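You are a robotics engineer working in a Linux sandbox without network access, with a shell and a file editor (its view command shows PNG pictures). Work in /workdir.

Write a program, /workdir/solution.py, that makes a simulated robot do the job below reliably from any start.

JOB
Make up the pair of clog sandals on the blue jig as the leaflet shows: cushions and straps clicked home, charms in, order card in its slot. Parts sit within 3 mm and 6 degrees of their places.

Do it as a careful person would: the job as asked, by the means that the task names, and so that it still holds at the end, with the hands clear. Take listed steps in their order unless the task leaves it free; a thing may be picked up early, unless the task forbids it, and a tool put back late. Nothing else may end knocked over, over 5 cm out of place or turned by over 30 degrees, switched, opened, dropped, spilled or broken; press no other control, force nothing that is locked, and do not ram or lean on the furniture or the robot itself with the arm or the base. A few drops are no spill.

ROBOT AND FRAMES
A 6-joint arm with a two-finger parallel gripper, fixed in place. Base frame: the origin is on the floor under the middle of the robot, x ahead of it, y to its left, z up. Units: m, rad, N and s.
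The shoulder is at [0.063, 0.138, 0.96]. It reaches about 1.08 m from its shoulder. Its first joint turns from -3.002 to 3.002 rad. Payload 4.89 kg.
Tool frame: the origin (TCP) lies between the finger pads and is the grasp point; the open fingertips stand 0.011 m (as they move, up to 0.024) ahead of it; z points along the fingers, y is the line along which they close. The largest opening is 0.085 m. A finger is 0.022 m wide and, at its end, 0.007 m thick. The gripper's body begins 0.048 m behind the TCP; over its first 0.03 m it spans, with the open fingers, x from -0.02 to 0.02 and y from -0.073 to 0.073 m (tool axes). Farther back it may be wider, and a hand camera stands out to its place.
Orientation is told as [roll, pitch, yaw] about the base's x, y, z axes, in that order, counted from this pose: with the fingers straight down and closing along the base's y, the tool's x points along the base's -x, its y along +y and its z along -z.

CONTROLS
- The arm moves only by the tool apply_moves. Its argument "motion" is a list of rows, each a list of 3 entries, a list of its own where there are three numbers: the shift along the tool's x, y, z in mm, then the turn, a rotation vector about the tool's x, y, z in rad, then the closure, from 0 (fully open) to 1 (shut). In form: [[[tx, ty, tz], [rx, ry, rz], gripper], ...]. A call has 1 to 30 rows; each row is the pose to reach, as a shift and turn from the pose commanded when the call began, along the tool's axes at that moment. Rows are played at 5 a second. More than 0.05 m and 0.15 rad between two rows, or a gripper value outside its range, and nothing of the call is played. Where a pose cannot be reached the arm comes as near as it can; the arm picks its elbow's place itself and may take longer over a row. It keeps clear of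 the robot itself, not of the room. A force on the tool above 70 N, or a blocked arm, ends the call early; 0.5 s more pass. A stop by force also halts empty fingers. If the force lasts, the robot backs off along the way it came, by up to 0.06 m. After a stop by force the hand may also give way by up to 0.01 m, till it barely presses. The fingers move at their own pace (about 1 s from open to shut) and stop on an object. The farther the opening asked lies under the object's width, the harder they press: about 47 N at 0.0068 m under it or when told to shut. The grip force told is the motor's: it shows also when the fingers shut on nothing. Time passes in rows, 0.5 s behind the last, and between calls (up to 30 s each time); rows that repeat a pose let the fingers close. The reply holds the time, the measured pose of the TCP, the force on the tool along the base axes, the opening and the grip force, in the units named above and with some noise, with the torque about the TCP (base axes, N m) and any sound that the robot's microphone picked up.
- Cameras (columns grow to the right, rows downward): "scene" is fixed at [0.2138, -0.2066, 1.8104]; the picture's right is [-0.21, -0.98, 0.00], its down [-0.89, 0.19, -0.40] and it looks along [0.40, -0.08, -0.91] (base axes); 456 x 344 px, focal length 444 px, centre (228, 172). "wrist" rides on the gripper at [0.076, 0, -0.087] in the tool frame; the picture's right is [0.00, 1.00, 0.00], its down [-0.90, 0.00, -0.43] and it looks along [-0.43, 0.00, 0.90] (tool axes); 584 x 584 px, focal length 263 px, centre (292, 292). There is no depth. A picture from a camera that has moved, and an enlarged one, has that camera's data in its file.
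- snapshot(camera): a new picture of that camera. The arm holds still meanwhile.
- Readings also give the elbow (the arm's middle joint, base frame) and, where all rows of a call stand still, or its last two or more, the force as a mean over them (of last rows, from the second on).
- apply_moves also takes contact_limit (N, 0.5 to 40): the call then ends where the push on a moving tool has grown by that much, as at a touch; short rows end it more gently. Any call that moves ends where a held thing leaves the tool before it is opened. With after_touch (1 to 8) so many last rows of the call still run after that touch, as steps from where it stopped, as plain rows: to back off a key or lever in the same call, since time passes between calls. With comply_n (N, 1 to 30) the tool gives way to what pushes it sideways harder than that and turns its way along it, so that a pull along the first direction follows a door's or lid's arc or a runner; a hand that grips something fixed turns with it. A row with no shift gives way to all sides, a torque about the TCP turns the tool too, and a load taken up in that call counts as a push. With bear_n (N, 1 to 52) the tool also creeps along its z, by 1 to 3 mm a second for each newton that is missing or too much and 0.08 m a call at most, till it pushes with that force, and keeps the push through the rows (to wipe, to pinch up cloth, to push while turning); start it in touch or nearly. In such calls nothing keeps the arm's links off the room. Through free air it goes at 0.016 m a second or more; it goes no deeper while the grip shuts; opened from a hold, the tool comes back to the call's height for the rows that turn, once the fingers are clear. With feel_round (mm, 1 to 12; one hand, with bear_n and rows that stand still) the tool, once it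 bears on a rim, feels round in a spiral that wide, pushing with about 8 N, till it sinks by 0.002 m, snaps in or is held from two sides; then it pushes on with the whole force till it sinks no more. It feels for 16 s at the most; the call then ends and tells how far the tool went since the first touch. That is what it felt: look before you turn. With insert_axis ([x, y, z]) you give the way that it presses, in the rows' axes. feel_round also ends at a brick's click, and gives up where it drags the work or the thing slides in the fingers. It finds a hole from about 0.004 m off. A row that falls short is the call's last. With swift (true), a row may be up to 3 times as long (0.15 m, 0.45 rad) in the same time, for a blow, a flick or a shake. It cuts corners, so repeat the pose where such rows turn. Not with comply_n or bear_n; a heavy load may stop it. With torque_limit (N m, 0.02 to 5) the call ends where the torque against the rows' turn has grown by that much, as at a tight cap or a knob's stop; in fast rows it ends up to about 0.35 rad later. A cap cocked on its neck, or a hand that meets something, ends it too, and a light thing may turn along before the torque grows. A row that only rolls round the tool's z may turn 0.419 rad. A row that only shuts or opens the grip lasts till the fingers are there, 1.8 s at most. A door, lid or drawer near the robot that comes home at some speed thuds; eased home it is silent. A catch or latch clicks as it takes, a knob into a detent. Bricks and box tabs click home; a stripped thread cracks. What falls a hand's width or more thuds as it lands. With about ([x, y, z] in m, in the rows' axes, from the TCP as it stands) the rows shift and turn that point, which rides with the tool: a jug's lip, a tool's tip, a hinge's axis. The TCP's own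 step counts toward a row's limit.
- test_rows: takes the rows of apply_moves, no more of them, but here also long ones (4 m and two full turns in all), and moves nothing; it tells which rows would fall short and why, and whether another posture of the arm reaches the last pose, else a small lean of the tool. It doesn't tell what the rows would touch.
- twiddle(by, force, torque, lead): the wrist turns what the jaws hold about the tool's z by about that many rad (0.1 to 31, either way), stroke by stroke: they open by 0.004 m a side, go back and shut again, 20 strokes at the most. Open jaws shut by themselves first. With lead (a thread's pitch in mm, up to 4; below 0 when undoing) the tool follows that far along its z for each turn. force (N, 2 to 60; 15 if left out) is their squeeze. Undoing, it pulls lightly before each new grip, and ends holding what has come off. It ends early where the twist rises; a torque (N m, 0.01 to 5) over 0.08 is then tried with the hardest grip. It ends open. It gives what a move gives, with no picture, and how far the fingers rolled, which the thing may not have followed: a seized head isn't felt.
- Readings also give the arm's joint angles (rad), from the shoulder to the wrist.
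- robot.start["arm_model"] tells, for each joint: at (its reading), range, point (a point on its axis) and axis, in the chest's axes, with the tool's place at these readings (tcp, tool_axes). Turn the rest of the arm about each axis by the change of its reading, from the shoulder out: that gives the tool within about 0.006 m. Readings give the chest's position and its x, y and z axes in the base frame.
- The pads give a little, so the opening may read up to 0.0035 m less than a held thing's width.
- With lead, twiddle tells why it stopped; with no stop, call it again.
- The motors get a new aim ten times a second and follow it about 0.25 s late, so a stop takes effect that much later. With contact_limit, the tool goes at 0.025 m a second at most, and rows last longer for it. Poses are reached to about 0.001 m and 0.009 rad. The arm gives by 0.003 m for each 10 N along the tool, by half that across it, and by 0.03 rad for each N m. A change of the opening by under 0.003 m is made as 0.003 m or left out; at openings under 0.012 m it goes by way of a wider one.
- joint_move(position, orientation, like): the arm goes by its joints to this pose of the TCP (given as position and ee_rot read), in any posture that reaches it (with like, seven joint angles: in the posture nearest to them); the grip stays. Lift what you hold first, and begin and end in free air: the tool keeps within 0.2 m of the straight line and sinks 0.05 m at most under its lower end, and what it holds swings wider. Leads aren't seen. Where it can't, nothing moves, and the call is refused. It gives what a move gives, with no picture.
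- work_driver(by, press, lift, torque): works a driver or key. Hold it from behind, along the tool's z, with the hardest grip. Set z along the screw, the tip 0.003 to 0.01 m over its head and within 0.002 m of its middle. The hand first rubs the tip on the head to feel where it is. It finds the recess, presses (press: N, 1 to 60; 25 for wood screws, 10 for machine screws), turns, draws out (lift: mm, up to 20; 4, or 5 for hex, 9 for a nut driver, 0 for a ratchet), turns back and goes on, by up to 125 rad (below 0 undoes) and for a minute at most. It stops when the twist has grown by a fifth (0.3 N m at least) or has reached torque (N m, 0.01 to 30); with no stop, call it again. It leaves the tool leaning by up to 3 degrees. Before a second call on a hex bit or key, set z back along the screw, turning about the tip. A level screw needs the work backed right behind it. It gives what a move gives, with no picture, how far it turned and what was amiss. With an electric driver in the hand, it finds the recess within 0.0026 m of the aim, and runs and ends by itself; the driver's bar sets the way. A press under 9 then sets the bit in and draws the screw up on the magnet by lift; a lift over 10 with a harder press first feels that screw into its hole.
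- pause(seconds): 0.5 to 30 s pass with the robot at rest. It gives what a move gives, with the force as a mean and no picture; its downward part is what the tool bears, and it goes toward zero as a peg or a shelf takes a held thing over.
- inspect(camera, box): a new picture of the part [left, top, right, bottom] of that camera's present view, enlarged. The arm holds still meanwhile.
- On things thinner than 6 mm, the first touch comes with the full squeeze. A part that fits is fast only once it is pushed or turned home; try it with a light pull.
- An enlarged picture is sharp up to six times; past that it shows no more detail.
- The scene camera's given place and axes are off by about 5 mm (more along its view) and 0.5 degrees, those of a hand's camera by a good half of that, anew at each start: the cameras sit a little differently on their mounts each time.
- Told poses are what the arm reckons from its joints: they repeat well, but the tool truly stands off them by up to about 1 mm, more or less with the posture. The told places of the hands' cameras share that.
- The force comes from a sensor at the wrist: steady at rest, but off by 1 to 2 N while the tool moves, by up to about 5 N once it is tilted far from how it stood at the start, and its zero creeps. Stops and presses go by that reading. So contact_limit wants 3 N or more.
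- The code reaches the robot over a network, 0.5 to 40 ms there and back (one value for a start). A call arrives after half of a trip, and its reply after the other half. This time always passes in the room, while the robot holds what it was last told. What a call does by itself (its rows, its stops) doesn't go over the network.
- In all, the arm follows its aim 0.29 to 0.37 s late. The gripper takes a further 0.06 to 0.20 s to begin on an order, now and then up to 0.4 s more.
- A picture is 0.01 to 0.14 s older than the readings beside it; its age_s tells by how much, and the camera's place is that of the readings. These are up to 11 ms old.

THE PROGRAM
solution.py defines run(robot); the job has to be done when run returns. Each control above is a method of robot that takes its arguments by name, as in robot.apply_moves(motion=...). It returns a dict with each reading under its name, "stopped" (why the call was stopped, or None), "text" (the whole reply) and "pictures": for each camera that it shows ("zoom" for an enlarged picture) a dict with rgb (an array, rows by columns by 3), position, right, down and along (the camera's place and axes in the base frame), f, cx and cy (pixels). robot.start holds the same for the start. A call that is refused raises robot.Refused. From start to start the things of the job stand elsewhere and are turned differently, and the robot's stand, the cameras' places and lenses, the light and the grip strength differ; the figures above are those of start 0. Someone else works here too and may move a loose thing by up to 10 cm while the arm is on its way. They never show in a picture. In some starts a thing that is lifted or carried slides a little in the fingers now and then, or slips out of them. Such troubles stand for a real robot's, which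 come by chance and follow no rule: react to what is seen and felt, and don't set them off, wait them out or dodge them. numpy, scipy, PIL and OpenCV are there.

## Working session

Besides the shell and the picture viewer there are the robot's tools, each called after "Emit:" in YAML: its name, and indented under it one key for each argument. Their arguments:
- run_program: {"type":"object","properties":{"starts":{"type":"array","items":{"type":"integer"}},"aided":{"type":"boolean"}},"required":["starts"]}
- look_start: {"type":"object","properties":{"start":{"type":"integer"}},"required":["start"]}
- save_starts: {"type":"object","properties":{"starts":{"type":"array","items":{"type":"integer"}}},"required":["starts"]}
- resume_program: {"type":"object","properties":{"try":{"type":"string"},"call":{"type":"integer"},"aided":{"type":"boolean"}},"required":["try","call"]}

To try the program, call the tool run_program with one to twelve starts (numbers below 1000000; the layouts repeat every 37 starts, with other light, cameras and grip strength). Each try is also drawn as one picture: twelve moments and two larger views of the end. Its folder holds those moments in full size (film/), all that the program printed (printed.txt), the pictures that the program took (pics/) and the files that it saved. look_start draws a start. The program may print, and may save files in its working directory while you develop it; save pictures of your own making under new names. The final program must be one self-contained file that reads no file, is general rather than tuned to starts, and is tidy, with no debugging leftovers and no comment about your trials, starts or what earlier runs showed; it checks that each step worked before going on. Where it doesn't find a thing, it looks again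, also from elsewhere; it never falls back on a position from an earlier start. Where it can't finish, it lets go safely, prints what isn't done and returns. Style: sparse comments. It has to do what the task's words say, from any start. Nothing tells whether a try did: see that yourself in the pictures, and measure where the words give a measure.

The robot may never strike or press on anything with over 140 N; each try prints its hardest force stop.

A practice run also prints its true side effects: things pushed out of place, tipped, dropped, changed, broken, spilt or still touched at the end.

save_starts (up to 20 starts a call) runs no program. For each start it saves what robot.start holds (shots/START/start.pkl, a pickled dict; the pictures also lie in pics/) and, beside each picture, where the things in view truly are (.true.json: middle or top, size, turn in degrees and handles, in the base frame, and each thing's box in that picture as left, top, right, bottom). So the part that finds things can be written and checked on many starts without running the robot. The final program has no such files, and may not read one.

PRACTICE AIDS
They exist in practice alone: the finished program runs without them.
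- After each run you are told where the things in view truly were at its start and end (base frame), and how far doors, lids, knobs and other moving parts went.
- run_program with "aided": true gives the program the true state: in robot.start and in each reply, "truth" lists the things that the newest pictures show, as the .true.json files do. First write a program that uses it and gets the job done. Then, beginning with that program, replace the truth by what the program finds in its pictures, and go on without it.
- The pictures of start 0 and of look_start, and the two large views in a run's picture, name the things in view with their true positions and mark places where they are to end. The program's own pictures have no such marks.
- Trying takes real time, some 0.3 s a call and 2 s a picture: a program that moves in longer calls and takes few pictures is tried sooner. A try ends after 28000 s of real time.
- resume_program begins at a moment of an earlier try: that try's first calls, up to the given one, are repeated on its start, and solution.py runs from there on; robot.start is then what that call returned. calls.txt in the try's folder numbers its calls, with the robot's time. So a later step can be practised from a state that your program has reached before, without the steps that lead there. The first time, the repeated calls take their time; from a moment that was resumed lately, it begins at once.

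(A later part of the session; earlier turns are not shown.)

View /workdir/tmp/a.png

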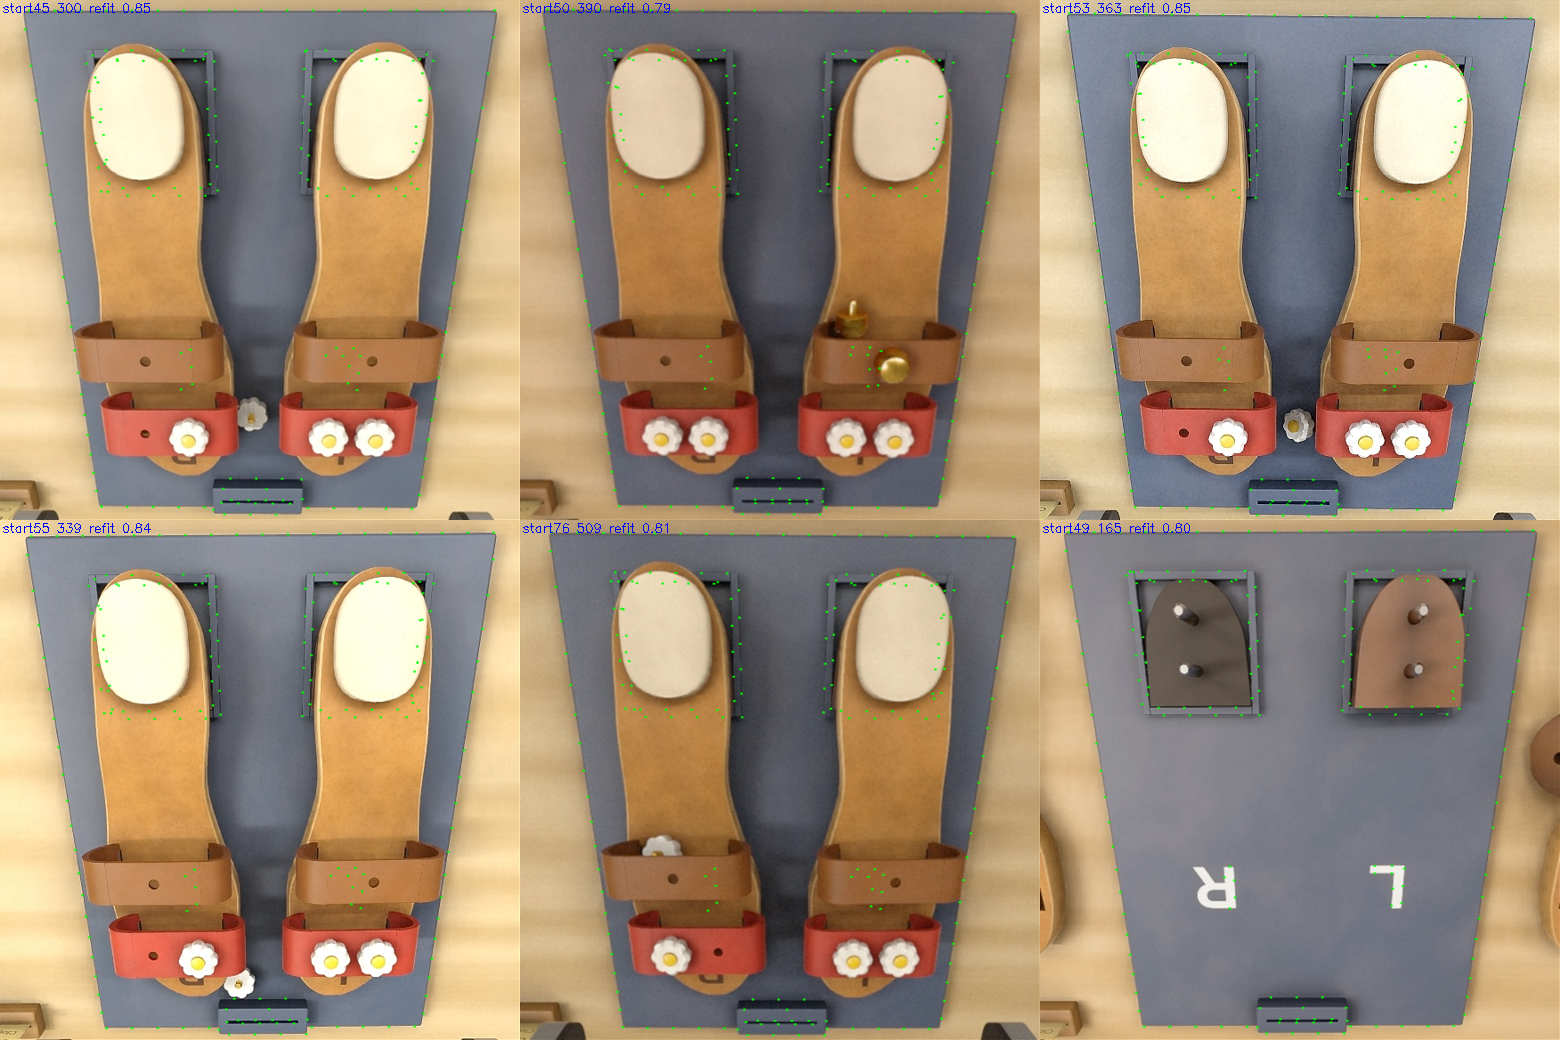

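```bash
cd /workdir; ls; wc -l dev/*.py; cat dev/build.py; cat dev/rep.sh
```

```text
dev
pics
runs
shots
solution.py
start0
tmp
   209 dev/arm.py
    35 dev/base.py
   197 dev/bench.py
    15 dev/build.py
    13 dev/data.py
    85 dev/dbg.py
     9 dev/dbgfmt.py
    36 dev/drop.py
    23 dev/ex1.py
    31 dev/ex2.py
    38 dev/ex3.py
     8 dev/ex4.py
    29 dev/ex5.py
   272 dev/geom.py
   526 dev/job.py
    61 dev/mfit.py
   125 dev/models.py
    57 dev/parts.py
   178 dev/plan.py
   444 dev/scene.py
    43 dev/shots.py
    10 dev/slides.py
    16 dev/stats.py
     4 dev/sub.py
   103 dev/survey.py
   109 dev/vision.py
  2676 total
import sys,re,os
os.chdir('/workdir/dev')
final='--final' in sys.argv; extra=[a for a in sys.argv[1:] if a!='--final']
mods=[m for m in['geom','models','parts','vision','scene','arm','plan','survey','bench','job'] if os.path.exists(m+'.py')]
head=open('head.py').read() if os.path.exists('head.py') else ''
body=[]
for f in [m+'.py' for m in mods]+([] if final else ['dbg.py'])+extra:
    s=open(f).read()
    s=re.sub(r'^from (geom|models|parts|scene|vision|arm|plan|survey|bench|job) import \*\n','',s,flags=re.M)
    if head and f[:-3] in mods: s=re.sub(r'^(import|from) .*\n','',s,flags=re.M)
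    if final: s=re.sub(r'^.*#dbg\n','',s,flags=re.M)
    body.append(s.strip('\n'))
open('/workdir/solution.py','w').write(head+'\n\n\n'.join(body)+'\n')
compile(open('/workdir/solution.py').read(),'solution.py','exec')
print(sum(1 for _ in open('/workdir/solution.py')),'lines')
#!/bin/bash
# usage: rep.sh 017  -> short report per start
for d in /workdir/runs/$1_start*; do
  echo "## $(basename $d) calls $(tail -1 $d/log.txt | cut -d' ' -f1) $(cat $d/printed.txt | tr '\n' ' ' | cut -c1-${2:-160})"
  awk '/ == /{name=$3" "$4" "$5} /TROUBLE|UNDONE|DROPPED|drag/{print "   "name" | "$0}' $d/log.txt | cut -c1-130
done
```

```bash
cd /workdir; cat dev/job.py
```

```text
from bench import *
from contextlib import suppress

CHARM_TURNS = range(0, 360, 45)
STRAP_SEAT = 12.0


class Step:
    """One part to fit. Its seat is given on the part of an earlier step; it engages `entry` above the seat,
    may be let go `slack` above it, and may stand at any of the turns."""

    def __init__(self, name, kind, base, seat, entry, slack, turns=(0,), clicks=False):
        self.name, self.kind, self.base, self.seat = name, kind, base, pose(seat)
        self.entry, self.slack, self.turns, self.clicks = entry, slack, turns, clicks
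        self.on_pins = base is not None and base.kind is TIP
        self.thing, self.above, self.turned = None, [], 0
        self.tries = self.nudges = self.clicks_before = 0

    def stands_on(self, other):
        return self is other or (self.base is not None and self.base.stands_on(other))

    def place(self, turned=None):
        """A sole has some play on its pins, and is set straight along the jig."""
        T = self.base.thing.T @ self.seat
        if self.kind.large:
            T = pose(T[:3, 3], self.base.base.thing.T[:3, :3])
        return T @ spin(EZ, self.turned if turned is None else turned)


def leaflet_steps():
    jig = Step('jig', JIG_KIND, None, (0, 0, 0), 0, 0)
    jig.thing, rounds = Thing(JIG_KIND, np.eye(4)), []
    for side, word, sole_kind in ((1, 'left', LEFT_SOLE), (-1, 'right', RIGHT_SOLE)):
        tip = Step(f'{word} heel tip', TIP, jig, (POCKET_X, side * POCKET_Y, JIG_TOP), 4, 1.5)
        heel = Step(f'{word} heel', HEEL, tip, (0, 0, 8), 37, 6)
        sole = Step(f'{word} sole', sole_kind, tip, (0, 0, 0), 21, 0)
        cushion = Step(f'{word} cushion', CUSHION, sole, (0, 0, 40), 5, 1.5, (0, 180), True)
        toe, instep = (Step(f'{word} {kind.name}', kind, sole, (x, -side * y, STRAP_SEAT), 10, 4, (0, 180), True)
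                       for kind, (x, y, _) in ((TOE_STRAP, TOE_SLOTS), (INSTEP_STRAP, INSTEP_SLOTS)))
        daisies = [Step(f'{word} daisy {n}', DAISY, toe, (0, y, 31.4), 8, 4, CHARM_TURNS) for n, y in ((1, 13.5), (2, -13.5))]
        stud = Step(f'{word} stud', STUD, instep, (0, 0, 41.4), 8, 4, CHARM_TURNS)
        tip.above, heel.above, sole.above = [heel], [sole], [cushion]
        rounds.append([[tip], [heel], [sole], [cushion], [toe], [instep], daisies, [stud]])
    card = Step('order card', CARD, jig, (CARD_X, 0, 16.5), 12.5, 4)
    return [step for left, right in zip(*rounds) for step in left + right] + [card]


def misplacement(kind, A, B):
    """How far a part's middle lies from where it should, and by how many degrees it is turned."""
    turned = angle(A[:3, 2], B[:3, 2]) if kind.small else np.degrees(np.linalg.norm(offset(A, B)[3:]))
    return np.linalg.norm(apply(A, kind.middle) - apply(B, kind.middle)), turned


class Job(Bench):
    def __init__(self, robot):
        super().__init__(robot)
        self.steps = leaflet_steps()
        self.jig = self.steps[0].base
        self.held = self.source = self.focus = None
        STATE['job'] = self  #dbg

    def plan(self, thing, step=None):
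        """A grip that takes the part to the step's seat, or else to a better place on the board."""
        kind, space = thing.kind, self.space
        seats = [step.place(turned) for turned in step.turns] if step else []
        costs, gaps = pick_costs(space, kind, thing.T)
        plan = best_place(space, kind, costs, gaps, seats, step.slack) if step else None

        def whole_cost(first):
            second = step and best_place(space, kind, *pick_costs(space, kind, first.place), seats, step.slack)
            return first.cost + (second.cost if second else 10 + 1.5 * self.dice.random())

        for places in self.stages(kind, thing.T) if plan is None and np.isfinite(costs).any() else ():
            plan = min(filter(None, (best_place(space, kind, costs, gaps, [place], 1.0, True) for place in places)), key=whole_cost, default=None)
            if plan:
                break
        if plan:  #dbg
            log('plan', 'staged' if plan.staged else 'direct', 'cost', plan.cost, 'w', plan.width, 'gap', plan.gap, 'short', plan.short, 'slants', slant(thing.T @ plan.grip), slant(plan.place @ plan.grip), 'place', plan.place)  #dbg
        return plan

    def pick(self, thing, plan):
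        hand, scene, kind = self.hand, self.scene, thing.kind
        opened = opening_for(plan.width, plan.gap)
        self.map_room()
        self.travel(backed(thing.T @ plan.grip, BACK_OFF), opened)
        view, others = scene.weigh(hand.look(thing.points(), 8)), scene.neighbours(kind, thing.T)
        T = refine(kind.shape, thing.T, [view], (2.5, 1.5, 1), np.array([0.8, 0.8, 0.3, 0.01, 0.01, 0.03]), others=others).T
        score = scene.judge(kind, T, [view], scene.fixed[2:] + others)
        keep('hover', [view], [Thing(kind, T, score)])  #dbg
        log('hover', score, offset(thing.T, T)[:3], offset(thing.T, T)[3:] * 57.3)  #dbg
        if score < 0.4:
            hand.arm.shunned.append(thing.T @ plan.grip)
            raise Trouble(f'the {kind.name} has moved')
        thing.T = T
        stopped = hand.play(hand.line(T @ plan.grip, 5) + [T @ plan.grip], contact_limit=6)
        if stopped and np.linalg.norm(offset(hand.T, T @ plan.grip)[:3]) < 2:
            stopped = hand.move(pose(0.8 * EZ) @ hand.aim)
        if stopped:
            hand.arm.shunned.append(T @ plan.grip)
        else:
            hand.grip(max(plan.width - (5 if kind is CUSHION else 9), 0))
        log('gripped', hand.width, 'of', plan.width, 'force', hand.reply['grasp_force'], hand.force, stopped, offset(T @ plan.grip, hand.T)[:3])  #dbg
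        if stopped or not hand.holds() or not -4 < hand.width - plan.width < 3:
            hand.grip(opened)
            hand.move(backed(hand.aim, BACK_OFF), 10)
            raise Trouble(f'the fingers did not get hold of the {kind.name}')
        self.held, self.source = Thing(kind, inv(hand.T) @ T), T
        self.held.T[1, 3] = inv(plan.grip)[1, 3]
        scene.loose.remove(thing)
        self.map_room()
        check(hand.move(pose((45 if kind is HEEL else 25) * EZ) @ hand.aim, 8))

    def see_held(self):
        """Put right the held part's pose in the tool's frame."""
        hand, held, kind = self.hand, self.held, self.held.kind
        if not hand.holds():
            raise Trouble(f'the {kind.name} has slipped out')
        view = self.scene.weigh(hand.look(apply(hand.T, held.points()), 10))
        local, pivot, shape = view.seen_from(view.tool), (finger_reach(hand.width) - 10) * EZ, kind.shape
        if kind is CUSHION:
            across = np.abs(held.T[1, :2])
            shape = cushion_shape(1 + (hand.width / (across @ [50.4, 41.8]) - 1) * (1.2 * across - 0.2) * across.max())
        lever = np.linalg.norm(held.T[:3, 3] - pivot)

        def fit(T, shift, tilt):
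            spread = np.array([shift, 0.3 + 0.02 * lever, shift, 0.02, tilt, 0.02])
            return refine(shape, T, [local], (2.5, 1.5, 1, 0.6), spread, 400)

        def gain(other):
            """A slide along the line of sight hardly shows, so it needs more proof."""
            along = abs((other.T - held.T)[:3, 3] @ unit(held.T[:3, 3] - local.T[:3, 3]))
            return other.score - 0.04 - 0.015 * min(along, 5)

        best = fit(held.T, 0.8, 0.03)
        first = best.score  #dbg
        if best.score < 0.85:
            slid = [fit(T, 1.5, 0.05) for T in slips(shape, held.T, local, pivot)]
            best = max((other for other in slid if gain(other) > best.score), key=gain, default=best)
        if kind is CARD:
            best.T = slid_card(best.T, local)
        log('in hand', first, best.score, offset(held.T, best.T)[:3], offset(held.T, best.T)[3:] * 57.3)  #dbg
        keep('in hand', [view], [Thing(kind, view.tool @ best.T, best.score)])  #dbg
        held.T, held.score = best.T, best.score

    def carry(self, place, height):
        """Bring the held part to that height over a place, however it has slid in the fingers."""
        hand = self.hand
        for _ in range(3):
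            above = pose(height * EZ) @ place
            T = above @ inv(self.held.T)
            if not hand.arm.links(T, 1)[0]:
                raise Trouble(f'the {self.held.kind.name} is held too awkwardly')
            if np.linalg.norm(offset(hand.aim, T)[:2]) > 30 or np.linalg.norm(offset(hand.aim, T)[3:]) > 0.5:
                self.travel(self.raised(T, T[2, 3] + 30), load=apply(self.held.T, self.held.kind.dust))
            check(hand.play(hand.line(T, 5) + [T], contact_limit=10))
            hand.aim = hand.T
            self.see_held()
            shift, turned = misplacement(self.held.kind, hand.T @ self.held.T, above)
            if shift < 4 and turned < 4:
                break

    def refit(self, thing, views, hiding=(), doubt=1.0):
        """Fit a part that stands level at a known height. Returns how well it shows."""
        others = self.scene.neighbours(thing.kind, thing.T) + list(hiding)
        spread = np.array([doubt, doubt, 0.01, 1e-4, 1e-4, doubt / thing.kind.size])
        fit = refine(thing.kind.shape, thing.T, views, (2.5 * doubt, 1.5, 1, 0.6), spread, 600, others)
        log('refit', thing.kind.name, fit.score, fit.seen, offset(thing.T, fit.T)[:2], offset(thing.T, fit.T)[5] * 57.3, '->', fit.T[:2, 3], rotvec(fit.T)[2] * 57.3)  #dbg
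        keep('refit', views, [Thing(thing.kind, fit.T, fit.score)])  #dbg
        if fit.score > 0.45:
            thing.T = fit.T
        return fit.score

    def trace(self, step, view):
        """Find the jig or a sole anew. If it has moved, so has all that stands on it."""
        thing, before = step.thing, step.thing.T
        moves = [spin(EZ, a) for a in range(-6, 7, 2)] if step.base else map(pose, lattice(range(-8, 9, 4), range(-8, 9, 4), [0]))
        others, spread = self.scene.neighbours(thing.kind, before), np.array([3, 3, 0.01, 1e-4, 1e-4, 0.03])
        fits = (refine(thing.kind.shape, before @ move, [view], (4, 2.5, 1.5, 1), spread, 400, others) for move in moves)
        fit = max(fits, key=lambda fit: fit.score)
        moved = np.linalg.norm(apply(fit.T, thing.kind.shape.vertices) - thing.points(), axis=1).max()
        log('trace', step.name, fit.score, fit.seen, 'moved', moved, '->', fit.T[:2, 3], rotvec(fit.T)[2] * 57.3)  #dbg
        keep('trace', [view], [Thing(thing.kind, fit.T, fit.score)])  #dbg
        if fit.score > 0.55 and moved > 1.3:
            for other in [self.jig] + self.steps:
                if other.thing and other.stands_on(step):
                    other.thing.T = fit.T @ inv(before) @ other.thing.T
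            self.scene.set_fitted(self.scene.fitted)

    def straighten(self, step):
        """Turn a sole back in line by closing the fingers on its waist."""
        hand, grips, opened = self.hand, grips_of(step.kind), FULL_OPEN - 8
        poses = pose(step.thing.T[:3, 3], self.jig.thing.T[:3, :3]) @ grips.poses
        cost = grips.costs + slant(poses) / 15 + np.abs(hand.arm.roll(poses)) / 10
        cost[self.space.clearance(poses, opened, opened) < 4] = np.inf
        if np.isfinite(cost.min()):
            self.travel(backed(poses[cost.argmin()], BACK_OFF), opened)
            stopped = hand.move(poses[cost.argmin()], 5, contact_limit=5) or hand.grip(grips.widths[0] - 5)
            log('straightened', stopped, hand.width, hand.force)  #dbg
            hand.grip(opened)
            check(hand.move(backed(hand.aim, BACK_OFF), 10))

    def see_work(self):
        """The jig lies loose and the soles have play on it: see where they stand now, and keep the soles in line."""
        soles = [step for step in self.steps if step.kind.large and step.thing]
        for _ in range(3):
            view = self.gaze(apply(self.jig.thing.T, 20 * EZ), 175, 330, (10, 20, 0), must=130)
            for step in [self.jig] + soles:
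                self.trace(step, view)
            self.map_room()
            askew = [step for step in soles if angle(step.thing.T[:3, 0], self.jig.thing.T[:3, 0]) > 1.2 and step.nudges < 3]
            if not askew:
                break
            askew[0].nudges += 1
            self.straighten(askew[0])

    def see_seat(self, step):
        if not step.kind.large:
            around = apply(step.place(), level(circle(step.kind.size / 2 + 12, n=8), step.entry * (step.kind is not HEEL)))
            views = [self.hand.look(around)]
            if step.base.kind is JIG_KIND:
                views.append(self.hand.look(step.base.thing.points(), 5))
            self.refit(step.base.thing, views, [(step.kind.shape, views[0].tool @ self.held.T)])

    def lower(self, step, feel):
        """Bring the held part down into its seat, feeling round for it if told to. Returns whether it went in."""
        hand = self.hand
        seated = step.place() @ inv(self.held.T)
        short = max(0, 1.2 - self.space.clearance(seated[None], hand.width, opening_for(hand.width, 3), leeway=1)[0])
        if short > step.slack + 1.5:
            raise Trouble(f'the {step.kind.name} is held too awkwardly')
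        near = pose((step.entry + 2.5) * EZ) @ seated
        if hand.move(pose(3 * EZ) @ near, 5, contact_limit=5) or hand.land(near, self.held.T[:3, 3]):
            return False
        rest = max(short, float(step.clicks))
        goal = pose((short - 1 if short > 1 else -4) * EZ) @ seated

        def is_in():
            log('   lowered', offset(seated, hand.T)[:3], 'short', short, hand.force, (hand.reply['stopped'] or '')[:60])  #dbg
            return hand.holds() and hand.T[2, 3] - seated[2, 3] < rest + min(2.5, (step.entry - 2 - rest) / 2)

        for limit in (5, 6 if step.kind is CARD or step.on_pins else 12):
            hand.move(pose((goal[2, 3] - hand.aim[2, 3]) * EZ) @ hand.aim, 1 if step.kind is CARD else 2, contact_limit=limit)
            if is_in():
                return True
        if step.kind is CUSHION:
            return hand.holds()
        if feel and hand.holds():
            hand.play([hand.aim] * 3, bear_n=9, feel_round=3, insert_axis=(-hand.aim[2, :3]).tolist())
            log('   felt', hand.reply['stopped'])  #dbg
            return is_in()
        return False

    def let_go(self, back):
        hand = self.hand
        hand.grip(opening_for(hand.width, 3.5))
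        self.held = None
        check(hand.move(back @ hand.aim, 10))

    def insert(self, step, plan):
        hand, kind = self.hand, step.kind
        step.turned += np.degrees(rotvec(inv(step.place()) @ plan.place)[2])
        for attempt in range(7 if kind is CARD else 4):
            self.carry(step.place(), step.entry + (14 if attempt else 22))
            self.see_seat(step)
            if self.lower(step, attempt > 0 and not step.on_pins):
                break
            check(hand.move(pose(8 * EZ) @ hand.aim, 4))
        else:
            raise Trouble(f'the {kind.name} does not go in')
        thing = Thing(kind, step.place())
        self.scene.loose.append(thing)
        self.let_go(pose(40 * EZ))
        self.confirm(step, thing)

    def fingertips_on(self, point):
        """Upright poses, all the way round, with the shut fingertips on that point."""
        return np.array([self.hand.arm.with_roll(point + finger_reach(0) * EZ, -EZ, roll) for roll in np.radians(range(-150, 151, 15))])

    def press(self, thing, force, spot=(0, 0)):
        """Press on a part's top with the shut fingertips, up to that force or till it clicks."""
        hand, clicks = self.hand, self.hand.clicks
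        top = apply(thing.T, [*spot, thing.kind.shape.vertices[:, 2].max()])
        poses = self.fingertips_on(top + 8 * EZ)
        self.map_room(thing)
        cost = np.abs(hand.arm.roll(poses) - hand.arm.roll(hand.aim)) + 10 * np.maximum(14 - self.space.clearance(poses, 0, 0), 0)
        self.map_room()
        self.travel(pose(15 * EZ) @ poses[cost.argmin()], 0)
        check(hand.move(poses[cost.argmin()], 8))
        zero = hand.force
        hand.move(pose(-14 * EZ) @ hand.aim, 2, contact_limit=4)
        log('   touch', hand.T[2, 3] - finger_reach(0) - top[2])  #dbg
        for _ in range(16):
            push = hand.force - zero
            if hand.clicks > clicks or push[2] > force or hand.T[2, 3] < top[2] + finger_reach(0) - 7:
                break
            # The arm yields slantwise; giving way to the sideways force keeps the jig from being dragged.
            if hand.play([pose(np.r_[0.35 * push[:2], -3]) @ hand.aim]):
                break
            log('   press', hand.T[:3, 3] - top - finger_reach(0) * EZ, hand.force - zero, hand.clicks - clicks)  #dbg
        check(hand.move(pose((35 + hand.T[2, 3] - hand.aim[2, 3]) * EZ) @ hand.aim, 8))

    def sits(self, step, thing):
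        """Whether the part is seen at its place; a doubt is settled from several sides."""
        kind, place = thing.kind, step.place()
        thing.T = place
        score = self.refit(thing, [self.hand.look(thing.points(), 8)])
        shift, turned = misplacement(kind, thing.T, place)
        if score > 0.65 and shift < 1.4 + kind.large and turned < 3:
            return True
        views, others = self.close_ups(thing), self.scene.neighbours(kind, thing.T)
        fits = (refine(kind.shape, place, views, reaches, np.array([3, 3, 3, 0.1, 0.1, 0.1]), 300, self.scene.fixed[2:] + others)
                for reaches in ((5, 3, 2, 1.2, 0.8), (2.5, 2, 1.2, 0.8)))
        fit = max(fits, key=lambda fit: fit.score)
        thing.T = fit.T
        if not kind.large:
            self.refit(step.base.thing, views, doubt=1.5)
        shift, turned = misplacement(kind, thing.T, step.place())
        keep('sits', views, [Thing(kind, fit.T, fit.score)])  #dbg
        log('sits?', fit.score, shift, turned, offset(step.place(), fit.T)[:3])  #dbg
        upright = kind.small or kind is CARD or step.clicks or angle(fit.T[:3, 2], EZ) < 2
        if fit.score > 0.55 and shift < 2.3 + (kind.large or kind is CARD) / 2 and turned < 5.5 and upright:
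            thing.T = pose(np.r_[fit.T[:2, 3], place[2, 3]], tipped(fit.T[:3, :3], EZ))
            return True
        return False

    def confirm(self, step, thing):
        """See that the part sits, press it home where it needs that, and count it as fitted."""
        hand, kind, clicks = self.hand, step.kind, step.clicks_before
        self.focus = thing.middle
        if not self.sits(step, thing) and not (step.clicks and hand.clicks > clicks):
            lean = offset(step.place(), thing.T)
            if kind is CARD or np.linalg.norm(lean[:2]) > 2 or not 0 < lean[2] < step.entry - 1.5:
                raise Trouble(f'the {kind.name} does not sit in its place')
            self.press(thing, 8)
            if not self.sits(step, thing):
                raise Trouble(f'the {kind.name} does not sit in its place')
        if step.clicks:
            ends = [(12, 0), (-12, 0)] if kind is CUSHION else [(0, 17), (0, -17)]
            for spot in [(0, 0)] + ends:
                if hand.clicks == clicks:
                    self.press(thing, 55, spot)
            if hand.clicks == clicks:
                raise Trouble(f'the {kind.name} does not click')
        self.scene.loose.remove(thing)
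        step.thing = thing
        self.scene.set_fitted(self.scene.fitted + [thing])
        self.map_room()
        if kind is HEEL:
            self.refit(step.base.thing, [hand.look(step.base.thing.points(), 8)])

    def recheck(self, steps):
        """Look again at those of the fitted parts that nothing holds down; one that is out of place counts as loose again."""
        for step in steps[::-1]:
            thing = step.thing
            if thing and not step.clicks and not any(other.thing for other in step.above):
                self.gaze(thing.middle, thing.kind.size / 2 + 8, 330 if thing.kind.large else 170, (25, 35, 15))
                if not self.sits(step, thing):
                    log('UNDONE', step.name)  #dbg
                    step.thing = None
                    self.scene.set_fitted([other for other in self.scene.fitted if other is not thing])
                    self.scene.loose.append(thing)
                    self.map_room()

    def set_down(self, place):
        hand, kind = self.hand, self.held.kind
        self.carry(place, 25)
        down = place @ inv(self.held.T)
        hand.move(pose(-3 * EZ) @ down, 2, contact_limit=3.5)
        log('set down', offset(down, hand.T)[:3])  #dbg
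        thing = Thing(kind, hand.T @ self.held.T)
        self.scene.loose.append(thing)
        self.focus = thing.middle
        self.let_go(pose(25 * EZ) if abs(thing.T[2, 2]) > 0.9 else pose(-BACK_OFF * hand.aim[:3, 2]))
        self.map_room()

    def drag(self, thing):
        """Draw a part out of a corner with the shut fingertips."""
        hand, kind, ways = self.hand, thing.kind, []
        self.map_room(thing)
        points = apply(thing.T, kind.dust)
        top = np.r_[points[points[:, 2] > points[:, 2].max() - 1, :2].mean(0), points[:, 2].max()]
        poses = self.fingertips_on(top)
        for shift in level(circle(26, n=16), 0):
            path = [pose(k * shift) for k in (0, 0.25, 0.5, 0.75, 1)]
            rise = max((height_at(self.space.heights, apply(P, points)) - points[:, 2]).max() for P in path[1:])
            room = np.min([self.space.clearance(P @ poses, 0, 0) for P in path], 0)
            if room.max() > 2:
                handy = pick_costs(self.space, kind, path[-1] @ thing.T)[0].min()
                ways.append((min(handy, 6) + max(rise - 1.5, 0) + self.dice.random(), shift, poses[room.argmax()]))
        self.map_room()
        if not ways:
            raise Trouble(f'the {kind.name} cannot be taken')
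        _, shift, T = min(ways, key=lambda way: way[0])
        self.travel(pose(20 * EZ) @ T, 0)
        hand.move(pose(-5 * EZ) @ T, 2, contact_limit=3)
        log('drag', shift, 'touch', offset(T, hand.T)[:3])  #dbg
        hand.move(pose(-1.5 * EZ) @ hand.aim)
        hand.move(pose(shift) @ hand.aim, 3, contact_limit=10)
        log('   dragged', offset(T, hand.T)[:3], hand.force)  #dbg
        check(hand.move(pose(30 * EZ) @ hand.aim, 8))
        self.look_round(top)

    def clear_round(self, thing):
        """Move aside a loose part that keeps the fingers from this one."""
        near = [other for other in self.scene.loose if other is not thing and other.kind is not CARD
                and np.linalg.norm(other.middle - thing.middle) < (other.kind.size + thing.kind.size) / 2 + 70]
        near.sort(key=lambda other: np.linalg.norm(other.points() - thing.middle, axis=1).min())
        for blockers in [[other] for other in near] + [near]:
            self.map_room(thing, *blockers)
            if blockers and self.plan(thing):
                for other in blockers:
                    self.focus = other.middle
                    self.examine(other)
                    self.map_room(other)
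                    plan = self.plan(other)
                    if plan:
                        self.pick(other, plan)
                        return self.set_down(plan.place)
        self.drag(thing)

    def attempt(self, step):
        self.scene.seats = [(step.kind, step.place())]
        things = [thing for thing in self.scene.loose if thing.kind is step.kind]
        if not things:
            self.focus = None
            return self.seek()
        things.sort(key=lambda thing: np.linalg.norm(thing.middle - step.place()[:3, 3]))
        for thing in things:
            self.focus = thing.middle
            self.examine(thing)
            if self.scene.at_seat(thing.kind, thing.T) and not thing.doubted:
                thing.doubted = True
                step.turned += thing.kind.small * np.degrees(rotvec(inv(step.place()) @ thing.T)[2])
                return self.confirm(step, thing)
            self.map_room(thing)
            plan = self.plan(thing, step)
            if plan:
                self.pick(thing, plan)
                return self.set_down(plan.place) if plan.staged else self.insert(step, plan)
        self.hand.arm.shunned.clear()
        self.clear_round(things[0])

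    def put_back(self):
        """Set the held part down where it lay, or where else its hold allows."""
        hand, held = self.hand, self.held
        hand.move(pose(30 * EZ) @ hand.aim, 6)
        self.map_room()
        places = np.array([self.source] + [place for group in self.stages(held.kind, self.source) for place in group])
        room = self.space.clearance(places @ inv(held.T), hand.width, opening_for(hand.width, 3.5), leeway=0.5)
        self.set_down(places[np.minimum(room, -2).argmax()])

    def recover(self):
        """Empty the hand, and see afresh how things lie where the trouble was."""
        hand = self.hand
        hand.rest(1.0)
        spot = apply(hand.T, self.held.middle) if self.held else self.focus
        if self.held and hand.holds():
            self.put_back()
        elif self.held:
            self.focus, self.held = spot, None
        hand.move(pose(25 * EZ) @ hand.aim, 10)
        self.map_room()
        if self.focus is not None:
            self.look_round(self.focus)
            if np.linalg.norm(spot - self.focus) > 110:
                self.look_round(spot)
            self.recheck([step for step in self.steps if step.thing and np.linalg.norm((step.thing.middle - spot)[:2]) < 80])
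            self.seek(spot)

    def undone(self):
        return [step for step in self.steps if step.thing is None]

    def assemble(self):
        troubled, checked = False, False
        while self.undone() or not checked:
            step = (self.undone() or self.steps[-1:])[0]
            if step.tries == 0:
                step.clicks_before = self.hand.clicks
            step.tries += 1
            if step.tries > 30:
                raise Trouble(f'the {step.name} could not be fitted')
            try:
                if troubled:
                    self.recover()
                    troubled = False
                elif step.thing:
                    self.see_work()
                    self.recheck(self.steps)
                    checked = True
                else:
                    log('==', step.name, step.tries)  #dbg
                    checked = False
                    self.see_work()
                    self.attempt(step)
            except Trouble as trouble:
                log('TROUBLE', trouble)  #dbg
                troubled = True

    def withdraw(self):
        """Leave the hand empty and clear of the work."""
        hand = self.hand
        if self.held and hand.holds():
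            with suppress(Trouble):
                self.put_back()
        if self.held and hand.holds():
            hand.move(pose((TABLE - hand.aim[2, 3]) * EZ) @ hand.aim, 4, contact_limit=4)
            hand.grip(opening_for(hand.width, 3.5))
        hand.move(pose(30 * EZ) @ hand.aim, 10)
        if self.space:
            self.travel(HOME, FULL_OPEN)


def run(robot):
    job = Job(robot)
    try:
        job.get_bearings()
        job.survey(NEAR_SIDES)
        job.seek()
        job.assemble()
    except Exception as trouble:
        print('Stopped:', trouble)
        import traceback; traceback.print_exc(file=sys.stdout)  #dbg
    with suppress(Trouble):
        job.withdraw()
    names = ', '.join(step.name for step in job.undone())
    print(f'Not done: {names}' if names else 'The sandals are made up.')
```

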